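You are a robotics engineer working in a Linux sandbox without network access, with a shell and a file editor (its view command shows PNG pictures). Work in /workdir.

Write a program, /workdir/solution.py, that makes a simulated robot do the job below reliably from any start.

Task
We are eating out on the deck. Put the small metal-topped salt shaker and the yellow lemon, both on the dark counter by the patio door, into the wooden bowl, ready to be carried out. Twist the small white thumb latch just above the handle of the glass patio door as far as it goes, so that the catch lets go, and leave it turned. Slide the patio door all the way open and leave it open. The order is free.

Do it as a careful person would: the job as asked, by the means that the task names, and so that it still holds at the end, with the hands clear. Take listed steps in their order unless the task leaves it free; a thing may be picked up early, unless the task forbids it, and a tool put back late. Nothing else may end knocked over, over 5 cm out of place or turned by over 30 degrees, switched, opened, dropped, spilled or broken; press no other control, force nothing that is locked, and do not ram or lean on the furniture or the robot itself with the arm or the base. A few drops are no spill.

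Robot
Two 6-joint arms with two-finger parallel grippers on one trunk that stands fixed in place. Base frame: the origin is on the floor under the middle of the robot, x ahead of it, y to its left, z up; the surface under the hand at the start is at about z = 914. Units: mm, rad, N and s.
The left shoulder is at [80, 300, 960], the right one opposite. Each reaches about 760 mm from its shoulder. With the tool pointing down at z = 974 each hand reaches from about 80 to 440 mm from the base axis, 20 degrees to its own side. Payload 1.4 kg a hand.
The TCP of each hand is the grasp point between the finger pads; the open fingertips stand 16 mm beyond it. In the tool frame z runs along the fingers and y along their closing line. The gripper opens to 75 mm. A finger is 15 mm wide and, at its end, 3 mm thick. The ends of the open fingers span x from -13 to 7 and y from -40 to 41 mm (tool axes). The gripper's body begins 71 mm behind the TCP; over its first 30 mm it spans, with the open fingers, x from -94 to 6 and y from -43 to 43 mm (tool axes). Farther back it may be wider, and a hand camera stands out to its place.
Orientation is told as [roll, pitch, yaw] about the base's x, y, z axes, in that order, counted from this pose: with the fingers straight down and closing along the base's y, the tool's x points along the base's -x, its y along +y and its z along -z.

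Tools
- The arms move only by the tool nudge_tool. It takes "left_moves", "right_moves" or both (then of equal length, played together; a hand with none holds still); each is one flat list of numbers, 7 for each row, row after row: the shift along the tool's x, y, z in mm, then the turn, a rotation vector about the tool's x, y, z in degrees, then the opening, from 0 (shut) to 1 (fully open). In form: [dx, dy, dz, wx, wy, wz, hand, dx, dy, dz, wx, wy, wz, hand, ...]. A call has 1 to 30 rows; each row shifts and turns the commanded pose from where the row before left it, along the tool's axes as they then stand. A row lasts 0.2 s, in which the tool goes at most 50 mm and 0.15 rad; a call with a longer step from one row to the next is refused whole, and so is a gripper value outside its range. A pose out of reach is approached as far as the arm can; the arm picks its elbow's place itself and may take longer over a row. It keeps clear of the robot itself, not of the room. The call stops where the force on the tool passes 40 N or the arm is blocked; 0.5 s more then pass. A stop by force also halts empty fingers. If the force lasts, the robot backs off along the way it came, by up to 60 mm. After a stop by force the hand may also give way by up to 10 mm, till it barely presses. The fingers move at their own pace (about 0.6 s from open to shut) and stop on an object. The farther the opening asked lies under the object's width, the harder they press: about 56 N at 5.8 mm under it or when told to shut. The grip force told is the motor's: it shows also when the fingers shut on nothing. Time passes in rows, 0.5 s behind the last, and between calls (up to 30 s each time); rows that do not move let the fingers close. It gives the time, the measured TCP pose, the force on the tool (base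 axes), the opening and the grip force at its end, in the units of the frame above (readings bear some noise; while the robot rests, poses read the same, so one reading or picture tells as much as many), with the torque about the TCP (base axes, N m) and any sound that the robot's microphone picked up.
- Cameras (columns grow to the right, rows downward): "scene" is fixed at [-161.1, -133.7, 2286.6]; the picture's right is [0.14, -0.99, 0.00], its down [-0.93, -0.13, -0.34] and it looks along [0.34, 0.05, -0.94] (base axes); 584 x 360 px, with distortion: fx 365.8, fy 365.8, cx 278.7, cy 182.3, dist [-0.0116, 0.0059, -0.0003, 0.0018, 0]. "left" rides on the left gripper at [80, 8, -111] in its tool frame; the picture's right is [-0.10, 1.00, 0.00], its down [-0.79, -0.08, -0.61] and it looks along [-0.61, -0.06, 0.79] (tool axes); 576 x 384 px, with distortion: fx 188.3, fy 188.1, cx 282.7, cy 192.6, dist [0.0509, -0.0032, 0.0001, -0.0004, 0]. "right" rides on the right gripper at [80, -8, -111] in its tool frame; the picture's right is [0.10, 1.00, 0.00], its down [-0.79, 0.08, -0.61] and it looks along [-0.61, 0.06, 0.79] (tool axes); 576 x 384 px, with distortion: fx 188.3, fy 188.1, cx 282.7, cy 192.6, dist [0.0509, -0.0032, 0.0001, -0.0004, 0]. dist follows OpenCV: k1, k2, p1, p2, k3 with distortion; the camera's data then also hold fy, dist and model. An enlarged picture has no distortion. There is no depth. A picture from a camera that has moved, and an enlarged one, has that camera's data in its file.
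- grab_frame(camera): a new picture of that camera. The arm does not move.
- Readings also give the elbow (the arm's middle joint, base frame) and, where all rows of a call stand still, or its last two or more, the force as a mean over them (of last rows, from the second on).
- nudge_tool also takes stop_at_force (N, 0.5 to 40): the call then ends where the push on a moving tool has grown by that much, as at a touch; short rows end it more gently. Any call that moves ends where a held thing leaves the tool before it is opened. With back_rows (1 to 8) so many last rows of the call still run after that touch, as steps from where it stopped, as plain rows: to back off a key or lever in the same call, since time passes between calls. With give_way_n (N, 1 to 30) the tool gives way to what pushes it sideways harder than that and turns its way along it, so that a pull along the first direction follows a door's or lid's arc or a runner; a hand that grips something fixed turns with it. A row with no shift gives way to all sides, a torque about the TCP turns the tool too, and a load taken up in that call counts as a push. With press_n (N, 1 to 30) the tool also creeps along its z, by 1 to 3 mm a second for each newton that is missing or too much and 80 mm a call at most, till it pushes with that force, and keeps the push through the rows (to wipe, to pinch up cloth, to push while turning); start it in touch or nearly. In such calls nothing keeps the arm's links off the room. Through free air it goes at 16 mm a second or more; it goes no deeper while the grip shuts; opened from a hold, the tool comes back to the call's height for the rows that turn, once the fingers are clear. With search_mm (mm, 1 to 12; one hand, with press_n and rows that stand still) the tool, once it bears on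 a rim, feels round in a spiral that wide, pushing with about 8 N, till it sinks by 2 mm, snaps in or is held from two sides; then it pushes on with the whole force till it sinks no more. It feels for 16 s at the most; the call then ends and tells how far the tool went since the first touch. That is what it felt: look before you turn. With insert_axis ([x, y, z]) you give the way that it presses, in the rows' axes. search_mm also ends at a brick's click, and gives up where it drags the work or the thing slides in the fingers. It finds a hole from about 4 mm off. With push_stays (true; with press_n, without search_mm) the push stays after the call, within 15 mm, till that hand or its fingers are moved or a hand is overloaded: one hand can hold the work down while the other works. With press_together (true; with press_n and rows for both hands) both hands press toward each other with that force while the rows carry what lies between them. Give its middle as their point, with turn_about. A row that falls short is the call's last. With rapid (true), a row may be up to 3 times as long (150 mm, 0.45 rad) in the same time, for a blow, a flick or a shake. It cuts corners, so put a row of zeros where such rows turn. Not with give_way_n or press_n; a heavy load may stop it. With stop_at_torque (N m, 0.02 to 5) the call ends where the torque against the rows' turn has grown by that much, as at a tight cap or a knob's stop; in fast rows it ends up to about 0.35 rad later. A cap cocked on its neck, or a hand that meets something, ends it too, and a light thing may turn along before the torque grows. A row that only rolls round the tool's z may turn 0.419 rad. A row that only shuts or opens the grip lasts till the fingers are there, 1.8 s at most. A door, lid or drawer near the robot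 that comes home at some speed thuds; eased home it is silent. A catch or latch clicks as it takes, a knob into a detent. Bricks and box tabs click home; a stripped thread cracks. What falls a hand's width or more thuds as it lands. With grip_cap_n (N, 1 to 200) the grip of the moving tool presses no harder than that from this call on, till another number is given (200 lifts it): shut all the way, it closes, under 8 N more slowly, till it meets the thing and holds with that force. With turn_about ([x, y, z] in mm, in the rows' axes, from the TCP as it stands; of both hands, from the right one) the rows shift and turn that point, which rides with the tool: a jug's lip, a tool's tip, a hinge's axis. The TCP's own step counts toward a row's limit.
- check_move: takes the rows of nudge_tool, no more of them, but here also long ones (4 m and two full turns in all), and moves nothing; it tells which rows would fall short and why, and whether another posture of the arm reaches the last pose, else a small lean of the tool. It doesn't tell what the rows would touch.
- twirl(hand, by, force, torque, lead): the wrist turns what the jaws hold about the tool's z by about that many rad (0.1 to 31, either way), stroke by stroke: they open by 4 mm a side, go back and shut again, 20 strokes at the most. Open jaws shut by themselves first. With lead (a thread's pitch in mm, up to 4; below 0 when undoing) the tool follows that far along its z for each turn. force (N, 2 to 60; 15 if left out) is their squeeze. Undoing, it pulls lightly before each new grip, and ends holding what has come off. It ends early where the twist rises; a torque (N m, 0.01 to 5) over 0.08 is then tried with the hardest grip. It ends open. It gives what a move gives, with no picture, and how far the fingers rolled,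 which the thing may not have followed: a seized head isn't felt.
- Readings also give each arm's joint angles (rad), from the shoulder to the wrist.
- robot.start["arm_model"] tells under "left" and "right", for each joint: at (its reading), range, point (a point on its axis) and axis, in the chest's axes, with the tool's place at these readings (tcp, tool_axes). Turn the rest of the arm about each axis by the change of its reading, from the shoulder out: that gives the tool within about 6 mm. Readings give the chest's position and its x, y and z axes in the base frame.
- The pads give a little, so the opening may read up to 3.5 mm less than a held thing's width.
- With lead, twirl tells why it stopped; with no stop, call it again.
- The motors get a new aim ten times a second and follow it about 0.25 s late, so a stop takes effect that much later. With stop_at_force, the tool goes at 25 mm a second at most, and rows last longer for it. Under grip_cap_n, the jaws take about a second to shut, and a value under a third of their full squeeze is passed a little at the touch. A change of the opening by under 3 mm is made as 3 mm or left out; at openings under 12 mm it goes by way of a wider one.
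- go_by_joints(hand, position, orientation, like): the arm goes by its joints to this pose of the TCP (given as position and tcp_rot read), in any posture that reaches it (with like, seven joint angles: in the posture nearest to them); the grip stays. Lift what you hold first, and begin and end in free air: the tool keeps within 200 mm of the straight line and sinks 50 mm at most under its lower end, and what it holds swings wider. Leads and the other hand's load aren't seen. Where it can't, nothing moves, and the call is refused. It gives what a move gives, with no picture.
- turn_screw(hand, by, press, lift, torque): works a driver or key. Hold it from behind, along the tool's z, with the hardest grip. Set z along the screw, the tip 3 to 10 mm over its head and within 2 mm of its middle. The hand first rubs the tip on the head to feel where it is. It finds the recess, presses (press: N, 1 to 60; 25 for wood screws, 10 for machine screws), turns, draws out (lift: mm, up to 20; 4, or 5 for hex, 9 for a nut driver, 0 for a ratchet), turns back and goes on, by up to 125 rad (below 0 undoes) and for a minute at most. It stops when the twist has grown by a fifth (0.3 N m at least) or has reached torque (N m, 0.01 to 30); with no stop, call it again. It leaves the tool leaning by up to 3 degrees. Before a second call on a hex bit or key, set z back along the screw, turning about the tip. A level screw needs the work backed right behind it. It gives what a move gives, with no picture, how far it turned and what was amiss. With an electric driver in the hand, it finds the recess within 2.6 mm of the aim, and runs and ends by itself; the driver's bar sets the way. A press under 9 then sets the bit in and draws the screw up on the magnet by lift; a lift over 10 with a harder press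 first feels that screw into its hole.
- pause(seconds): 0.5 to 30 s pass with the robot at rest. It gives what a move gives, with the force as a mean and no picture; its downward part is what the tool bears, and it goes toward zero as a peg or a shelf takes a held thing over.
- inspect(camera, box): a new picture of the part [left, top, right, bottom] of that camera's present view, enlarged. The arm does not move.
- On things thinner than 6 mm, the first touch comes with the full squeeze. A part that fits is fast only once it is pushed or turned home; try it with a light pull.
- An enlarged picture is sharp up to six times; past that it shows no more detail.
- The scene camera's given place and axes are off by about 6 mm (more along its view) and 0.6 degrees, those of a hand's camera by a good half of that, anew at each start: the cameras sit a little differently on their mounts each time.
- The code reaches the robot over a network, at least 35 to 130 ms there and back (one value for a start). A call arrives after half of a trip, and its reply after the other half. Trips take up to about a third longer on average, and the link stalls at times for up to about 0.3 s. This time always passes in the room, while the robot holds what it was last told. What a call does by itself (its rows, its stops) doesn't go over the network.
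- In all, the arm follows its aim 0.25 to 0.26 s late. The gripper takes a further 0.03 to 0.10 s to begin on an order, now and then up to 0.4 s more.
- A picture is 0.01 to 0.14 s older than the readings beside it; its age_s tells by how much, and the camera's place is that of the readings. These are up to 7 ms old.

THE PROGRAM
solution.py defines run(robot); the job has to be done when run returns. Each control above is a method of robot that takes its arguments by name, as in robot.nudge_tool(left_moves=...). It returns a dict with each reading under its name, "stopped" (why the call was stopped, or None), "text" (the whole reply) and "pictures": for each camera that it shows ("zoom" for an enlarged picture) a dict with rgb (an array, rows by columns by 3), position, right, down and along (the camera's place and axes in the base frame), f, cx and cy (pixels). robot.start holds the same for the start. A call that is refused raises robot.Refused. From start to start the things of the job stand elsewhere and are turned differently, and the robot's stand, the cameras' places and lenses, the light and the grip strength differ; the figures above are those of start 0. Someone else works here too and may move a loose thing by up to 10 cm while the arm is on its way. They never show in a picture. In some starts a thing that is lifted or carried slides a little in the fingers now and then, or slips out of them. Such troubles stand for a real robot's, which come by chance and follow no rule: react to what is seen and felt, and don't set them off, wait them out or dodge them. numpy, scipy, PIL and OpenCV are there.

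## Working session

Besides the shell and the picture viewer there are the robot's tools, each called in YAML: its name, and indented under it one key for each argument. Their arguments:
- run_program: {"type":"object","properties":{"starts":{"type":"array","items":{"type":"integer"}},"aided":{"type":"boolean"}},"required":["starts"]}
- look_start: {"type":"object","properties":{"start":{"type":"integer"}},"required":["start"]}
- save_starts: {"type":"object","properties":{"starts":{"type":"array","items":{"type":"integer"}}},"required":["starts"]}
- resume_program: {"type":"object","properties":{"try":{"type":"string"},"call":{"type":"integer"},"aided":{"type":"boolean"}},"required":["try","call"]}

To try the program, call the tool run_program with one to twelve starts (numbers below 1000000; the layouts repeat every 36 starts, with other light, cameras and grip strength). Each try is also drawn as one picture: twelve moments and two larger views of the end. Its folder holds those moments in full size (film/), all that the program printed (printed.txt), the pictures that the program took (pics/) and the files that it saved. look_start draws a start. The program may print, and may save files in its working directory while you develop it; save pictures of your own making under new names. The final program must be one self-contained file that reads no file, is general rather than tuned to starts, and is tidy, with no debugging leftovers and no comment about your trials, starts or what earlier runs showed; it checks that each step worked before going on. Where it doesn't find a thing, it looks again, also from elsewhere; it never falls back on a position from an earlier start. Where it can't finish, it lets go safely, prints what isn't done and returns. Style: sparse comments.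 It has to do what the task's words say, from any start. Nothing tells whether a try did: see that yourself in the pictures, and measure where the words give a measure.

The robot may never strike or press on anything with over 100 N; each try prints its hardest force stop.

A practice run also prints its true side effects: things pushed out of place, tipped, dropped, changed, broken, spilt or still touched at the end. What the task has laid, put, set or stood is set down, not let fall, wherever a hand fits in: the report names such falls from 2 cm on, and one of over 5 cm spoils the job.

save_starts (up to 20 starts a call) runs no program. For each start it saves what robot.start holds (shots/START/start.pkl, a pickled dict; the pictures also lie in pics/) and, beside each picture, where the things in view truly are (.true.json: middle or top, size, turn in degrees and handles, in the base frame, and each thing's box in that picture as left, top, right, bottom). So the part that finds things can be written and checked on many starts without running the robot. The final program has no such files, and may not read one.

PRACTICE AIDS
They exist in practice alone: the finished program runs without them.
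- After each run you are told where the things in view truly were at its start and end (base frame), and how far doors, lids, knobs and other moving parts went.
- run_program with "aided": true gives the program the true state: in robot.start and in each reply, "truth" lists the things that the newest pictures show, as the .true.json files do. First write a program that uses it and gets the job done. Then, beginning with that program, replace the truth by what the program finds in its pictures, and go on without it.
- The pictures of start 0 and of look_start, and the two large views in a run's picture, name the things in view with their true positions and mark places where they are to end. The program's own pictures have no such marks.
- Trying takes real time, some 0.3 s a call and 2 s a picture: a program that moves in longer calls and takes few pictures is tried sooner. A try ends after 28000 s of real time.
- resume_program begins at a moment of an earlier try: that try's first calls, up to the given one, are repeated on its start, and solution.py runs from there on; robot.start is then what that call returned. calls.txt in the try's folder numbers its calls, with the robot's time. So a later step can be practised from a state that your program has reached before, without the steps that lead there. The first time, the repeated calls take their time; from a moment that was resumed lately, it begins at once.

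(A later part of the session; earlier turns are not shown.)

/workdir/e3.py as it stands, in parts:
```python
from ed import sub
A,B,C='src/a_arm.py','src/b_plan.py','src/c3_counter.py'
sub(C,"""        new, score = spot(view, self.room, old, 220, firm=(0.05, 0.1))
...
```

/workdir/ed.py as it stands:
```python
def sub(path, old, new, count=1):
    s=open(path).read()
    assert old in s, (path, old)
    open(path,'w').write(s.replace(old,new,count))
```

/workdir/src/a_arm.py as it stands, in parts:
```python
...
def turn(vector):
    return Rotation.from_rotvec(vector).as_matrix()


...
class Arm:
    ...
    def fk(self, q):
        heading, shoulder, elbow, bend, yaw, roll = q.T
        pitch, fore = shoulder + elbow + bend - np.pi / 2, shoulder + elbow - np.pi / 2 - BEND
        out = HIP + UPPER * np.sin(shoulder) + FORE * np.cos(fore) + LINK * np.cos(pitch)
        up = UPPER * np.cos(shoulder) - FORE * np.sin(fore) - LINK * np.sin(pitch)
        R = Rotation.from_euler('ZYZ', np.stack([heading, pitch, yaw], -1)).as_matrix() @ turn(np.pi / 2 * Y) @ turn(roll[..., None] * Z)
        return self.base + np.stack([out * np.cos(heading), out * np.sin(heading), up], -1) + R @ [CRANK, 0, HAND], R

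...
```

View /workdir/v/a.png

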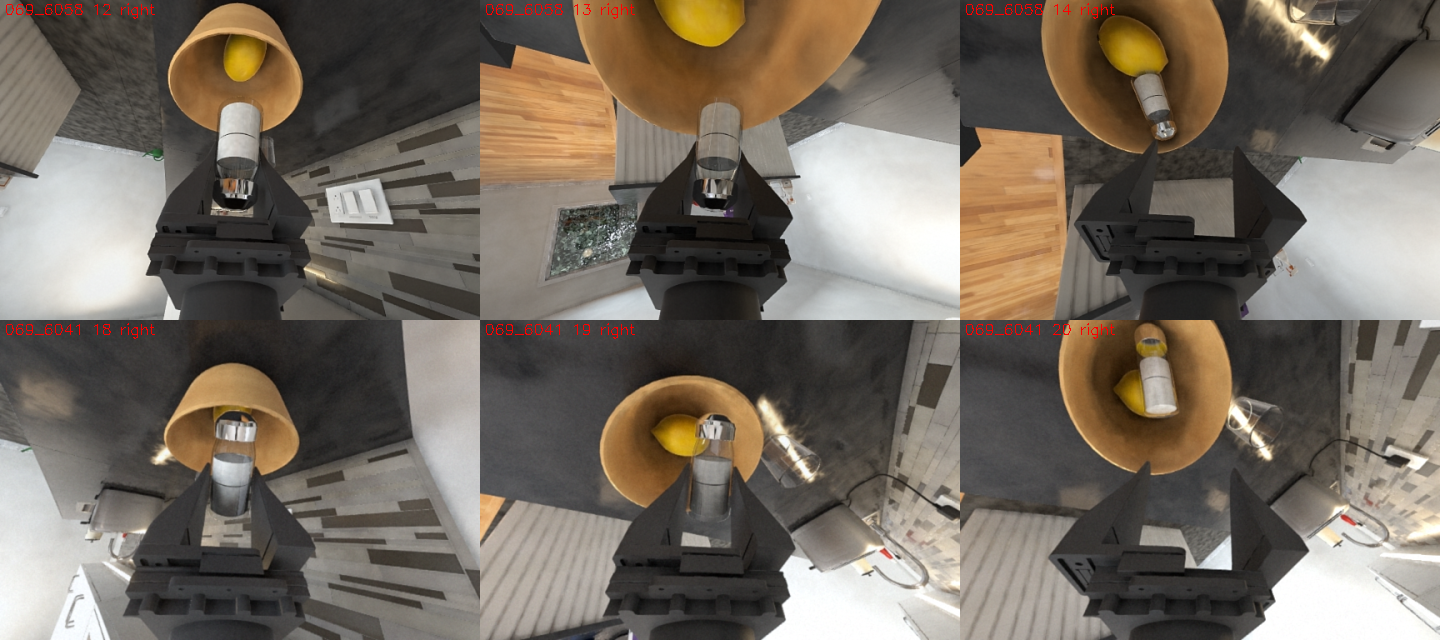

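```bash
cd /workdir; python3 - <<'E'
from ed import sub
sub('src/a_arm.py',"""        R = Rotation.from_euler('ZYZ', np.stack([heading, pitch, yaw], -1)).as_matrix() @ turn(np.pi / 2 * Y) @ turn(roll[..., None] * Z)
""","""        wrist = Rotation.from_euler('ZYZ', np.stack([heading, pitch, yaw], -1)).as_matrix()
        R = wrist @ turn(np.pi / 2 * Y) @ turn(roll[..., None] * Z)
""")
E
python3 final.py; python3 -m pyflakes solution.py; cp solution.py fin_070.py; diff fin_062.py fin_070.py
```

```text
once: run
once: MORPH_ELLIPSE
1276 lines, longest 130
90c90
<         heading, shoulder, elbow, bend, yaw, roll = q
---
>         heading, shoulder, elbow, bend, yaw, roll = q.T
94,95c94,96
<         R = Rotation.from_euler('ZYZ', [heading, pitch, yaw]).as_matrix() @ turn(np.pi / 2 * Y) @ turn(roll * Z)
<         return self.base + [out * np.cos(heading), out * np.sin(heading), up] + R @ [CRANK, 0, HAND], R
---
>         wrist = Rotation.from_euler('ZYZ', np.stack([heading, pitch, yaw], -1)).as_matrix()
>         R = wrist @ turn(np.pi / 2 * Y) @ turn(roll[..., None] * Z)
>         return self.base + np.stack([out * np.cos(heading), out * np.sin(heading), up], -1) + R @ [CRANK, 0, HAND], R
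205c206
< COUNTER = 914.0
---
> COUNTER, CLEARANCE = 914.0, 45.0
211,213c212,214
< def hand_balls(arm, opening):
<     """The hand as balls in the tool's frame: x, y, z and radius."""
<     balls = []
---
> def hand_balls(arm, opening, load=None):
>     """The hand and its load as balls in the tool's frame: x, y, z and radius."""
>     balls = list(load.balls()) if load else []
323a325,339
> def plan_view(arm, thing, others, load, height):
>     """A pose with room for the hand from which its camera sees a thing, past the bowl."""
>     x, y, _ = thing.middle - arm.base
>     swing, farther = np.array(list(itertools.product(range(-60, 61, 12), range(-15, 61, 15)))).T
>     headings, back = np.degrees(np.arctan2(y, x)) + swing, np.interp(np.hypot(x, y), [420, 680], [50, 150]) + farther
>     places = np.r_[thing.middle[:2], height] - back[:, None] * (turn(np.radians(headings)[:, None] * Z) @ X)
>     p, R = within_reach(arm, places, tool(headings, 33))
>     balls = hand_balls(arm, arm.opening, load)
>     sight = np.linspace(placed(balls[-1:], p, R)[:, 0], thing.middle, 30)
>     cost = abs(swing) / 40 + abs(farther) / 50 + 0.1 * strain(arm, p, R) + 20 * short(gap([thing, *others], balls, p, R), 42)
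>     cost += sum(8 * short(other.distance(sight).min(0), 30) for other in others if other.kind == 'bowl')
>     _, p, R = best(cost, 1, p, R)
>     return p[0], R[0]
> 
> 
395a412,422
> def detours(arm, q):
>     """Postures near this one: drawn in, raised, and with the fingers tilted further out."""
>     p, R = arm.fk(q)
>     reach = norm((p - arm.base)[:2])
>     outward = (p - arm.base) * [1, 1, 0] / reach
>     back, up, tilt = np.array(list(itertools.product((0, 60, 130, 210), (0, 25, 55), (0, 0.25)))).T[..., None]
>     places = p - np.minimum(back, max(reach - 290, 0)) * outward + up * Z
>     postures = arm.ik(*within_reach(arm, places, turn(tilt * np.cross(outward, Z)) @ R))
>     return np.clip([q, *postures[np.isfinite(postures).all(-1)]], LOW + 0.01, HIGH - 0.01)
> 
> 
397c424
<     """Go to a pose by the joints, over the things and clear of the walls, by the simplest way that is free."""
---
>     """Go to a pose by the joints, over the things and clear of the walls, by the shortest way that leaves room enough."""
399c426
<         return np.minimum(gap(things, balls, p, R), room_gap(room, COUNTER, balls, p, R))
---
>         return np.stack([gap([thing], balls, p, R) for thing in things] + [room_gap(room, COUNTER, balls, p, R)], -1)
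401,411c428,431
<     def poses(way, count):
<         stops = np.array([start, *way, goal])
<         qs = np.concatenate([np.linspace(a, b, count + 1)[1:] for a, b in zip(stops, stops[1:])])[:-1]
<         return map(np.array, zip(*map(arm.fk, qs)))
< 
<     def room_left(way):
<         if not np.isfinite(way).all():
<             return -np.inf
<         ps, Rs = poses(way, 12 // (1 + len(way) // 3))
<         wanted = np.minimum(free(*arm.aim) + 0.15 * norm(ps - arm.aim[0]), free(p, R) + 0.15 * norm(ps - p))
<         return min((free(ps, Rs) - np.minimum(wanted, 35)).min(), 2 * (arm.headroom(arm.ik(ps, Rs)).min() - HEADROOM), -5)
---
>     def lack(qs):
>         ps, Rs = arm.fk(qs)
>         wanted = np.minimum(*[free(*end) + 0.15 * norm(ps - end[0])[:, None] for end in (arm.aim, (p, R))])
>         return np.maximum((np.minimum(wanted, CLEARANCE) - free(ps, Rs)).max(-1), 2 * (HEADROOM - arm.headroom(qs)))
413c433
<     balls = np.vstack([hand_balls(arm, arm.opening), *([load.balls()] if load else [])])
---
>     balls = hand_balls(arm, arm.opening, load)
417,421c437,445
<     drawn_in = [arm.folded(np.degrees(q[0])) for q in (start, goal)]
<     ways = [[], [start + UP], [goal + UP], [np.r_[goal[0], start[1:]]], [np.r_[start[0], goal[1:]]], [start + UP, goal + UP],
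<             [start + 2 * UP, goal + 2 * UP], drawn_in, [start + UP, *drawn_in, goal + UP]]
<     ways += [arm.ik(*within_reach(arm, *poses(way, 4))) for way in ways[:6]]
<     return arm.through([*max(ways, key=room_left), goal])
---
>     if lack(np.linspace(start, goal, 40)).max() < 5:
>         return arm.through([goal])
>     ways, costs = start[None, None], np.zeros(1)
>     for stage in [detours(arm, q) for q in np.linspace(start, goal, 6)] + [goal[None]]:
>         here, there = np.broadcast_arrays(ways[:, -1], stage[:, None])
>         lacks = lack(np.linspace(here, there, 7)[1:].reshape(-1, 6)).reshape(6, *here.shape[:2])
>         costs = costs + norm(there - here) * (1 + np.exp(lacks / 4)).mean(0)
>         ways, costs = np.concatenate([ways[costs.argmin(1)], stage[:, None]], axis=1), costs.min(1)
>     return arm.through(ways[0, 1:])
717,720c741,743
<     def hover(self, point):
<         x, y, _ = point - self.arm.base
<         place = point - np.array([x, y, 0]) / np.hypot(x, y) * np.interp(np.hypot(x, y), [420, 680], [50, 150])
<         self.go(*within_reach(self.arm, np.r_[place[:2], HOVER], tool(np.degrees(np.arctan2(y, x)), 33)))
---
>     def hover(self, kind):
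>         height = HOVER + 20 * bool(self.load and self.standing)
>         self.go(*plan_view(self.arm, self.things[kind], self.others(kind), self.load, height))
757c780
<                 if score > SURE[other.kind] + 0.2:
---
>                 if score > SURE[other.kind] + 0.2 * (norm(seen.middle - other.middle) < 65):
768c791
<                 self.hover(self.things[kind].middle)
---
>                 self.hover(kind)
850c873
<         if arm.p[2] > places[-1][2] + 30:
---
>         if arm.p[2] > places[-1][2] + (30 if self.load.kind == 'shaker' else 18):
python3.13: No module named pyflakes
```

run_program:
  starts: [7021,7022,7023,7024,7028,7029,7033,7034,7039,7042,7045,7046]

```text
start 7021: the program ran to its end; ended at 496 s after 316 calls; force stops 13, the hardest at 48 N; side effects: none; picture: runs/070_start7021/film.png
truly, at the start (base frame, mm): salt shaker middle [353.0, -574.0, 958.0], turned 8.0 degrees; wooden bowl middle [189.0, -690.0, 970.0], turned 169.0 degrees; lemon middle [394.0, -708.0, 942.0], turned 116.0 degrees; patio door latch middle [671.0, -102.0, 1132.0], turned to -0.0 degrees (shut 0.0, open 50.0); patio door middle [698.0, 297.0, 993.0], slid to 0.0 (shut 0.0, open 740.0); tumbler middle [310.0, -850.0, 960.0], turned -90.0 degrees; top counter drawer middle [253.0, -827.0, 802.0], slid to 0.0 (shut 0.0, open 400.0)
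truly, at the end (base frame, mm): salt shaker middle [207.0, -702.0, 968.0], turned 1.0 degrees; wooden bowl middle [189.0, -691.0, 970.0], turned 167.0 degrees; lemon middle [166.0, -678.0, 951.0], turned 69.0 degrees; patio door latch middle [671.0, 635.0, 1141.0], turned to 49.9 degrees (shut 0.0, open 50.0); patio door middle [698.0, 1037.0, 993.0], slid to 740.0 (shut 0.0, open 740.0); tumbler middle [310.0, -850.0, 960.0], turned -90.0 degrees
truly, parts that move: patio door latch turns from 0 (shut) to 50 (open) degrees: -0 at the start, -0 to 50 on the way, 49.9 at the end; patio door slides from 0 (shut) to 740 (open) mm: 0 at the start, 0 to 740 on the way, 740 at the end; top counter drawer slides from 0 (shut) to 400 (open) mm: 0 at the start, 0 to 0 on the way, 0 at the end; counter light switch turns from -6 (shut) to 6 (open) degrees: 6 at the start, 6 to 6 on the way, 6 at the end; middle counter drawer slides from 0 (shut) to 400 (open) mm: 0 at the start, 0 to 0 on the way, 0 at the end; fan wall switch turns from -6 (shut) to 6 (open) degrees: 6 at the start, 6 to 6 on the way, 6 at the end

start 7022: the program ran to its end; ended at 455 s after 300 calls; force stops 17, the hardest at 48 N; side effects: none; picture: runs/070_start7022/film.png
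truly, at the start (base frame, mm): salt shaker middle [431.0, -607.0, 958.0], turned -53.0 degrees; wooden bowl middle [187.0, -656.0, 970.0], turned 88.0 degrees; lemon middle [476.0, -781.0, 942.0], turned 85.0 degrees; patio door latch middle [721.0, -152.0, 1132.0], turned to -0.0 degrees (shut 0.0, open 50.0); patio door middle [748.0, 247.0, 993.0], slid to 0.0 (shut 0.0, open 740.0)
truly, at the end (base frame, mm): salt shaker middle [209.0, -654.0, 966.0], turned -45.0 degrees; wooden bowl middle [187.0, -656.0, 970.0], turned 88.0 degrees; lemon middle [163.0, -643.0, 952.0], turned 86.0 degrees; patio door latch middle [721.0, 585.0, 1141.0], turned to 49.9 degrees (shut 0.0, open 50.0); patio door middle [748.0, 987.0, 993.0], slid to 740.0 (shut 0.0, open 740.0)
truly, parts that move: patio door latch turns from 0 (shut) to 50 (open) degrees: -0 at the start, -0 to 50 on the way, 49.9 at the end; patio door slides from 0 (shut) to 740 (open) mm: 0 at the start, 0 to 740 on the way, 740 at the end; top counter drawer slides from 0 (shut) to 400 (open) mm: 0 at the start, 0 to 0 on the way, 0 at the end; fan wall switch turns from -6 (shut) to 6 (open) degrees: 6 at the start, 6 to 6 on the way, 6 at the end; counter light switch turns from -6 (shut) to 6 (open) degrees: 6 at the start, 6 to 6 on the way, 6 at the end

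start 7023: the program ran to its end; ended at 686 s after 425 calls; force stops 14, the hardest at 43 N; side effects: none; picture: runs/070_start7023/film.png
truly, at the start (base frame, mm): salt shaker middle [462.0, -584.0, 958.0], turned 118.0 degrees; wooden bowl middle [205.0, -695.0, 970.0], turned -174.0 degrees; lemon middle [485.0, -776.0, 942.0], turned 66.0 degrees; patio door latch middle [721.0, -152.0, 1132.0], turned to -0.0 degrees (shut 0.0, open 50.0); patio door middle [748.0, 247.0, 993.0], slid to 0.0 (shut 0.0, open 740.0); tumbler middle [345.0, -900.0, 960.0], turned -90.0 degrees; top counter drawer middle [303.0, -877.0, 802.0], slid to 0.0 (shut 0.0, open 400.0)
truly, at the end (base frame, mm): salt shaker middle [226.0, -704.0, 966.0], turned 81.0 degrees; wooden bowl middle [205.0, -695.0, 970.0], turned -175.0 degrees; lemon middle [191.0, -674.0, 952.0], turned 67.0 degrees; patio door latch middle [721.0, 585.0, 1141.0], turned to 49.9 degrees (shut 0.0, open 50.0); patio door middle [748.0, 987.0, 993.0], slid to 740.0 (shut 0.0, open 740.0)
truly, parts that move: patio door latch turns from 0 (shut) to 50 (open) degrees: -0 at the start, -0 to 50 on the way, 49.9 at the end; patio door slides from 0 (shut) to 740 (open) mm: 0 at the start, 0 to 740 on the way, 740 at the end; top counter drawer slides from 0 (shut) to 400 (open) mm: 0 at the start, 0 to 0 on the way, 0 at the end; fan wall switch turns from -6 (shut) to 6 (open) degrees: 6 at the start, 6 to 6 on the way, 6 at the end; counter light switch turns from -6 (shut) to 6 (open) degrees: 6 at the start, 6 to 6 on the way, 6 at the end; middle counter drawer slides from 0 (shut) to 400 (open) mm: 0 at the start, 0 to 0 on the way, 0 at the end

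start 7024: the program ran to its end; ended at 509 s after 335 calls; force stops 18, the hardest at 49 N; side effects: none; picture: runs/070_start7024/film.png
truly, at the start (base frame, mm): salt shaker middle [383.0, -540.0, 958.0], turned -157.0 degrees; wooden bowl middle [166.0, -670.0, 970.0], turned 48.0 degrees; lemon middle [413.0, -734.0, 942.0], turned -18.0 degrees; patio door middle [698.0, 297.0, 993.0], slid to 0.0 (shut 0.0, open 740.0)
truly, at the end (base frame, mm): salt shaker middle [162.0, -756.0, 966.0], turned 112.0 degrees; wooden bowl middle [176.0, -739.0, 970.0], turned 57.0 degrees; lemon middle [195.0, -719.0, 951.0], turned -48.0 degrees; patio door latch middle [671.0, 635.0, 1141.0], turned to 49.9 degrees (shut 0.0, open 50.0); patio door middle [698.0, 1037.0, 993.0], slid to 740.0 (shut 0.0, open 740.0); tumbler middle [350.0, -891.0, 960.0], turned -90.0 degrees
truly, parts that move: patio door slides from 0 (shut) to 740 (open) mm: 0 at the start, 0 to 740 on the way, 740 at the end; top counter drawer slides from 0 (shut) to 400 (open) mm: 0 at the start, 0 to 0 on the way, 0 at the end; fan wall switch turns from -6 (shut) to 6 (open) degrees: 6 at the start, 6 to 6 on the way, 6 at the end; counter light switch turns from -6 (shut) to 6 (open) degrees: 6 at the start, 6 to 6 on the way, 6 at the end; patio door latch turns from 0 (shut) to 50 (open) degrees: -0 at the start, -0 to 50 on the way, 49.9 at the end

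start 7028: the program ran to its end; ended at 406 s after 265 calls; force stops 13, the hardest at 55 N; side effects: none; picture: runs/070_start7028/film.png
truly, at the start (base frame, mm): salt shaker middle [378.0, -517.0, 958.0], turned 165.0 degrees; wooden bowl middle [180.0, -684.0, 970.0], turned -103.0 degrees; lemon middle [389.0, -723.0, 942.0], turned 87.0 degrees; patio door latch middle [671.0, -102.0, 1132.0], turned to -0.0 degrees (shut 0.0, open 50.0); patio door middle [698.0, 297.0, 993.0], slid to 0.0 (shut 0.0, open 740.0); tumbler middle [350.0, -901.0, 960.0], turned -90.0 degrees
truly, at the end (base frame, mm): salt shaker middle [151.0, -693.0, 967.0], turned 60.0 degrees; wooden bowl middle [175.0, -690.0, 970.0], turned -107.0 degrees; lemon middle [196.0, -675.0, 951.0], turned 112.0 degrees; patio door latch middle [671.0, 635.0, 1141.0], turned to 49.9 degrees (shut 0.0, open 50.0); patio door middle [698.0, 1037.0, 993.0], slid to 740.0 (shut 0.0, open 740.0)
truly, parts that move: patio door latch turns from 0 (shut) to 50 (open) degrees: -0 at the start, -0 to 50 on the way, 49.9 at the end; patio door slides from 0 (shut) to 740 (open) mm: 0 at the start, 0 to 740 on the way, 740 at the end; counter light switch turns from -6 (shut) to 6 (open) degrees: 6 at the start, 6 to 6 on the way, 6 at the end; fan wall switch turns from -6 (shut) to 6 (open) degrees: 6 at the start, 6 to 6 on the way, 6 at the end

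start 7029: the program ran to its end; ended at 642 s after 427 calls; force stops 20, the hardest at 41 N; side effects: none; picture: runs/070_start7029/film.png
truly, at the start (base frame, mm): salt shaker middle [405.0, -635.0, 958.0], turned 87.0 degrees; wooden bowl middle [185.0, -666.0, 970.0], turned -115.0 degrees; lemon middle [438.0, -712.0, 942.0], turned 14.0 degrees; patio door latch middle [671.0, -152.0, 1132.0], turned to -0.0 degrees (shut 0.0, open 50.0); patio door middle [698.0, 247.0, 993.0], slid to 0.0 (shut 0.0, open 740.0)
truly, at the end (base frame, mm): salt shaker middle [204.0, -678.0, 966.0], turned 96.0 degrees; wooden bowl middle [184.0, -668.0, 970.0], turned -112.0 degrees; lemon middle [163.0, -652.0, 950.0], turned -107.0 degrees; patio door latch middle [671.0, 585.0, 1141.0], turned to 49.9 degrees (shut 0.0, open 50.0); patio door middle [698.0, 987.0, 993.0], slid to 740.0 (shut 0.0, open 740.0)
truly, parts that move: patio door latch turns from 0 (shut) to 50 (open) degrees: -0 at the start, -0 to 50 on the way, 49.9 at the end; patio door slides from 0 (shut) to 740 (open) mm: 0 at the start, 0 to 740 on the way, 740 at the end; top counter drawer slides from 0 (shut) to 400 (open) mm: 0 at the start, 0 to 0 on the way, 0 at the end; fan wall switch turns from -6 (shut) to 6 (open) degrees: 6 at the start, 6 to 6 on the way, 6 at the end; counter light switch turns from -6 (shut) to 6 (open) degrees: 6 at the start, 6 to 6 on the way, 6 at the end; middle counter drawer slides from 0 (shut) to 400 (open) mm: 0 at the start, 0 to 0 on the way, 0 at the end

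start 7033: the program ran to its end; ended at 583 s after 370 calls; force stops 4, the hardest at 45 N; side effects: none; picture: runs/070_start7033/film.png
truly, at the start (base frame, mm): salt shaker middle [461.0, -554.0, 958.0], turned 35.0 degrees; wooden bowl middle [206.0, -658.0, 970.0], turned -96.0 degrees; lemon middle [423.0, -718.0, 942.0], turned 162.0 degrees; patio door latch middle [721.0, -152.0, 1132.0], turned to -0.0 degrees (shut 0.0, open 50.0); patio door middle [748.0, 247.0, 993.0], slid to 0.0 (shut 0.0, open 740.0)
truly, at the end (base frame, mm): salt shaker middle [194.0, -678.0, 966.0], turned -45.0 degrees; wooden bowl middle [208.0, -659.0, 970.0], turned -99.0 degrees; lemon middle [219.0, -638.0, 951.0], turned 143.0 degrees; patio door latch middle [721.0, 585.0, 1141.0], turned to 49.9 degrees (shut 0.0, open 50.0); patio door middle [748.0, 987.0, 993.0], slid to 740.0 (shut 0.0, open 740.0)
truly, parts that move: patio door latch turns from 0 (shut) to 50 (open) degrees: -0 at the start, -0 to 50 on the way, 49.9 at the end; patio door slides from 0 (shut) to 740 (open) mm: 0 at the start, 0 to 740 on the way, 740 at the end; top counter drawer slides from 0 (shut) to 400 (open) mm: 0 at the start, 0 to 0 on the way, 0 at the end; fan wall switch turns from -6 (shut) to 6 (open) degrees: 6 at the start, 6 to 6 on the way, 6 at the end; counter light switch turns from -6 (shut) to 6 (open) degrees: 6 at the start, 6 to 6 on the way, 6 at the end; middle counter drawer slides from 0 (shut) to 400 (open) mm: 0 at the start, 0 to 0 on the way, 0 at the end

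start 7034: the program ran to its end; ended at 658 s after 423 calls; force stops 22, the hardest at 52 N; side effects: none; picture: runs/070_start7034/film.png
truly, at the start (base frame, mm): salt shaker middle [443.0, -572.0, 958.0], turned -57.0 degrees; wooden bowl middle [236.0, -694.0, 970.0], turned -153.0 degrees; lemon middle [438.0, -714.0, 942.0], turned 32.0 degrees; patio door latch middle [721.0, -152.0, 1132.0], turned to -0.0 degrees (shut 0.0, open 50.0); patio door middle [748.0, 247.0, 993.0], slid to 0.0 (shut 0.0, open 740.0); tumbler middle [400.0, -867.0, 960.0], turned -90.0 degrees; top counter drawer middle [303.0, -877.0, 802.0], slid to 0.0 (shut 0.0, open 400.0)
truly, at the end (base frame, mm): salt shaker middle [212.0, -704.0, 966.0], turned -7.0 degrees; wooden bowl middle [234.0, -701.0, 970.0], turned -158.0 degrees; lemon middle [260.0, -695.0, 951.0], turned 97.0 degrees; patio door latch middle [721.0, 585.0, 1141.0], turned to 49.9 degrees (shut 0.0, open 50.0); patio door middle [748.0, 987.0, 993.0], slid to 740.0 (shut 0.0, open 740.0); tumbler middle [400.0, -867.0, 960.0], turned -90.0 degrees
truly, parts that move: patio door latch turns from 0 (shut) to 50 (open) degrees: -0 at the start, -0 to 50 on the way, 49.9 at the end; patio door slides from 0 (shut) to 740 (open) mm: 0 at the start, 0 to 740 on the way, 740 at the end; top counter drawer slides from 0 (shut) to 400 (open) mm: 0 at the start, 0 to 0 on the way, 0 at the end; fan wall switch turns from -6 (shut) to 6 (open) degrees: 6 at the start, 6 to 6 on the way, 6 at the end; counter light switch turns from -6 (shut) to 6 (open) degrees: 6 at the start, 6 to 6 on the way, 6 at the end; middle counter drawer slides from 0 (shut) to 400 (open) mm: 0 at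 the start, 0 to 0 on the way, 0 at the end

start 7039: the program ran to its end; ended at 781 s after 490 calls; force stops 37, the hardest at 53 N; side effects: none; picture: runs/070_start7039/film.png
truly, at the start (base frame, mm): salt shaker middle [454.0, -647.0, 958.0], turned 84.0 degrees; wooden bowl middle [239.0, -687.0, 970.0], turned -106.0 degrees; lemon middle [486.0, -745.0, 942.0], turned 83.0 degrees; patio door latch middle [721.0, -152.0, 1132.0], turned to -0.0 degrees (shut 0.0, open 50.0); patio door middle [748.0, 247.0, 993.0], slid to 0.0 (shut 0.0, open 740.0); top counter drawer middle [303.0, -877.0, 802.0], slid to 0.0 (shut 0.0, open 400.0)
truly, at the end (base frame, mm): salt shaker middle [265.0, -691.0, 966.0], turned 111.0 degrees; wooden bowl middle [241.0, -690.0, 970.0], turned -103.0 degrees; lemon middle [220.0, -680.0, 951.0], turned 90.0 degrees; patio door latch middle [721.0, 585.0, 1141.0], turned to 49.9 degrees (shut 0.0, open 50.0); patio door middle [748.0, 987.0, 993.0], slid to 740.0 (shut 0.0, open 740.0)
truly, parts that move: patio door latch turns from 0 (shut) to 50 (open) degrees: -0 at the start, -0 to 50 on the way, 49.9 at the end; patio door slides from 0 (shut) to 740 (open) mm: 0 at the start, 0 to 740 on the way, 740 at the end; top counter drawer slides from 0 (shut) to 400 (open) mm: 0 at the start, 0 to 0 on the way, 0 at the end; fan wall switch turns from -6 (shut) to 6 (open) degrees: 6 at the start, 6 to 6 on the way, 6 at the end; counter light switch turns from -6 (shut) to 6 (open) degrees: 6 at the start, 6 to 6 on the way, 6 at the end; middle counter drawer slides from 0 (shut) to 400 (open) mm: 0 at the start, 0 to 0 on the way, 0 at the end
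Trying again: the shaker slipped from the fingers.

start 7042: the program ran to its end; ended at 713 s after 463 calls; force stops 49, the hardest at 57 N; side effects: none; picture: runs/070_start7042/film.png
truly, at the start (base frame, mm): salt shaker middle [499.0, -573.0, 958.0], turned 122.0 degrees; wooden bowl middle [251.0, -615.0, 970.0], turned 70.0 degrees; lemon middle [460.0, -780.0, 942.0], turned -124.0 degrees; patio door latch middle [721.0, -152.0, 1132.0], turned to -0.0 degrees (shut 0.0, open 50.0); patio door middle [748.0, 247.0, 993.0], slid to 0.0 (shut 0.0, open 740.0); top counter drawer middle [303.0, -877.0, 802.0], slid to 0.0 (shut 0.0, open 400.0); tumbler middle [400.0, -949.0, 960.0], turned -90.0 degrees
truly, at the end (base frame, mm): salt shaker middle [273.0, -613.0, 966.0], turned 168.0 degrees; wooden bowl middle [251.0, -615.0, 970.0], turned 70.0 degrees; lemon middle [226.0, -611.0, 950.0], turned -97.0 degrees; patio door latch middle [721.0, 585.0, 1141.0], turned to 49.9 degrees (shut 0.0, open 50.0); patio door middle [748.0, 987.0, 993.0], slid to 740.0 (shut 0.0, open 740.0)
truly, parts that move: patio door latch turns from 0 (shut) to 50 (open) degrees: -0 at the start, -0 to 50 on the way, 49.9 at the end; patio door slides from 0 (shut) to 740 (open) mm: 0 at the start, 0 to 740 on the way, 740 at the end; top counter drawer slides from 0 (shut) to 400 (open) mm: 0 at the start, 0 to 0 on the way, 0 at the end; fan wall switch turns from -6 (shut) to 6 (open) degrees: 6 at the start, 6 to 6 on the way, 6 at the end; counter light switch turns from -6 (shut) to 6 (open) degrees: 6 at the start, 6 to 6 on the way, 6 at the end

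start 7045: the program ran to its end; ended at 712 s after 461 calls; force stops 34, the hardest at 47 N; side effects: none; picture: runs/070_start7045/film.png
truly, at the start (base frame, mm): salt shaker middle [433.0, -620.0, 958.0], turned 40.0 degrees; wooden bowl middle [214.0, -648.0, 970.0], turned 137.0 degrees; lemon middle [424.0, -756.0, 942.0], turned -155.0 degrees; patio door latch middle [721.0, -152.0, 1132.0], turned to -0.0 degrees (shut 0.0, open 50.0); patio door middle [748.0, 247.0, 993.0], slid to 0.0 (shut 0.0, open 740.0)
truly, at the end (base frame, mm): salt shaker middle [237.0, -647.0, 966.0], turned 103.0 degrees; wooden bowl middle [214.0, -648.0, 970.0], turned 137.0 degrees; lemon middle [189.0, -646.0, 950.0], turned -91.0 degrees; patio door latch middle [721.0, 585.0, 1141.0], turned to 49.9 degrees (shut 0.0, open 50.0); patio door middle [748.0, 987.0, 993.0], slid to 740.0 (shut 0.0, open 740.0); tumbler middle [400.0, -867.0, 960.0], turned -90.0 degrees
truly, parts that move: patio door latch turns from 0 (shut) to 50 (open) degrees: -0 at the start, -0 to 50 on the way, 49.9 at the end; patio door slides from 0 (shut) to 740 (open) mm: 0 at the start, 0 to 740 on the way, 740 at the end; top counter drawer slides from 0 (shut) to 400 (open) mm: 0 at the start, 0 to 0 on the way, 0 at the end; fan wall switch turns from -6 (shut) to 6 (open) degrees: 6 at the start, 6 to 6 on the way, 6 at the end; counter light switch turns from -6 (shut) to 6 (open) degrees: 6 at the start, 6 to 6 on the way, 6 at the end; middle counter drawer slides from 0 (shut) to 400 (open) mm: 0 at the start, 0 to 0 on the way, 0 at the end

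start 7046: the program ran to its end; ended at 394 s after 254 calls; force stops 4, the hardest at 44 N; side effects: none; picture: runs/070_start7046/film.png
truly, at the start (base frame, mm): salt shaker middle [329.0, -541.0, 958.0], turned -6.0 degrees; wooden bowl middle [45.0, -655.0, 970.0], turned -54.0 degrees; lemon middle [258.0, -688.0, 942.0], turned -133.0 degrees; patio door latch middle [571.0, -102.0, 1132.0], turned to -0.0 degrees (shut 0.0, open 50.0); patio door middle [598.0, 297.0, 993.0], slid to 0.0 (shut 0.0, open 740.0); tumbler middle [197.0, -850.0, 960.0], turned -90.0 degrees; top counter drawer middle [153.0, -827.0, 802.0], slid to 0.0 (shut 0.0, open 400.0)
truly, at the end (base frame, mm): salt shaker middle [69.0, -657.0, 966.0], turned 3.0 degrees; wooden bowl middle [45.0, -657.0, 970.0], turned -51.0 degrees; lemon middle [20.0, -657.0, 951.0], turned -89.0 degrees; patio door latch middle [571.0, 635.0, 1141.0], turned to 49.9 degrees (shut 0.0, open 50.0); patio door middle [598.0, 1037.0, 993.0], slid to 740.0 (shut 0.0, open 740.0); fan wall switch middle [533.0, -796.0, 1092.0], turned to 6.0 degrees (shut -6.0, open 6.0); tumbler middle [197.0, -850.0, 960.0], turned -90.0 degrees; cookbook middle [355.0, -766.0, 1468.0], turned -91.0 degrees
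truly, parts that move: patio door latch turns from 0 (shut) to 50 (open) degrees: -0 at the start, -0 to 50 on the way, 49.9 at the end; patio door slides from 0 (shut) to 740 (open) mm: 0 at the start, 0 to 740 on the way, 740 at the end; top counter drawer slides from 0 (shut) to 400 (open) mm: 0 at the start, 0 to 0 on the way, 0 at the end; middle counter drawer slides from 0 (shut) to 400 (open) mm: 0 at the start, 0 to 0 on the way, 0 at the end; fan wall switch turns from -6 (shut) to 6 (open) degrees: 6 at the start, 6 to 6 on the way, 6 at the end; counter light switch turns from -6 (shut) to 6 (open) degrees: 6 at the start, 6 to 6 on the way, 6 at the end
Trying again: the shaker slipped from the fingers.
Trying again: the shaker slipped from the fingers.
```

```bash
cd /workdir; cmp solution.py fin_070.py && echo same
```

```text
same
```

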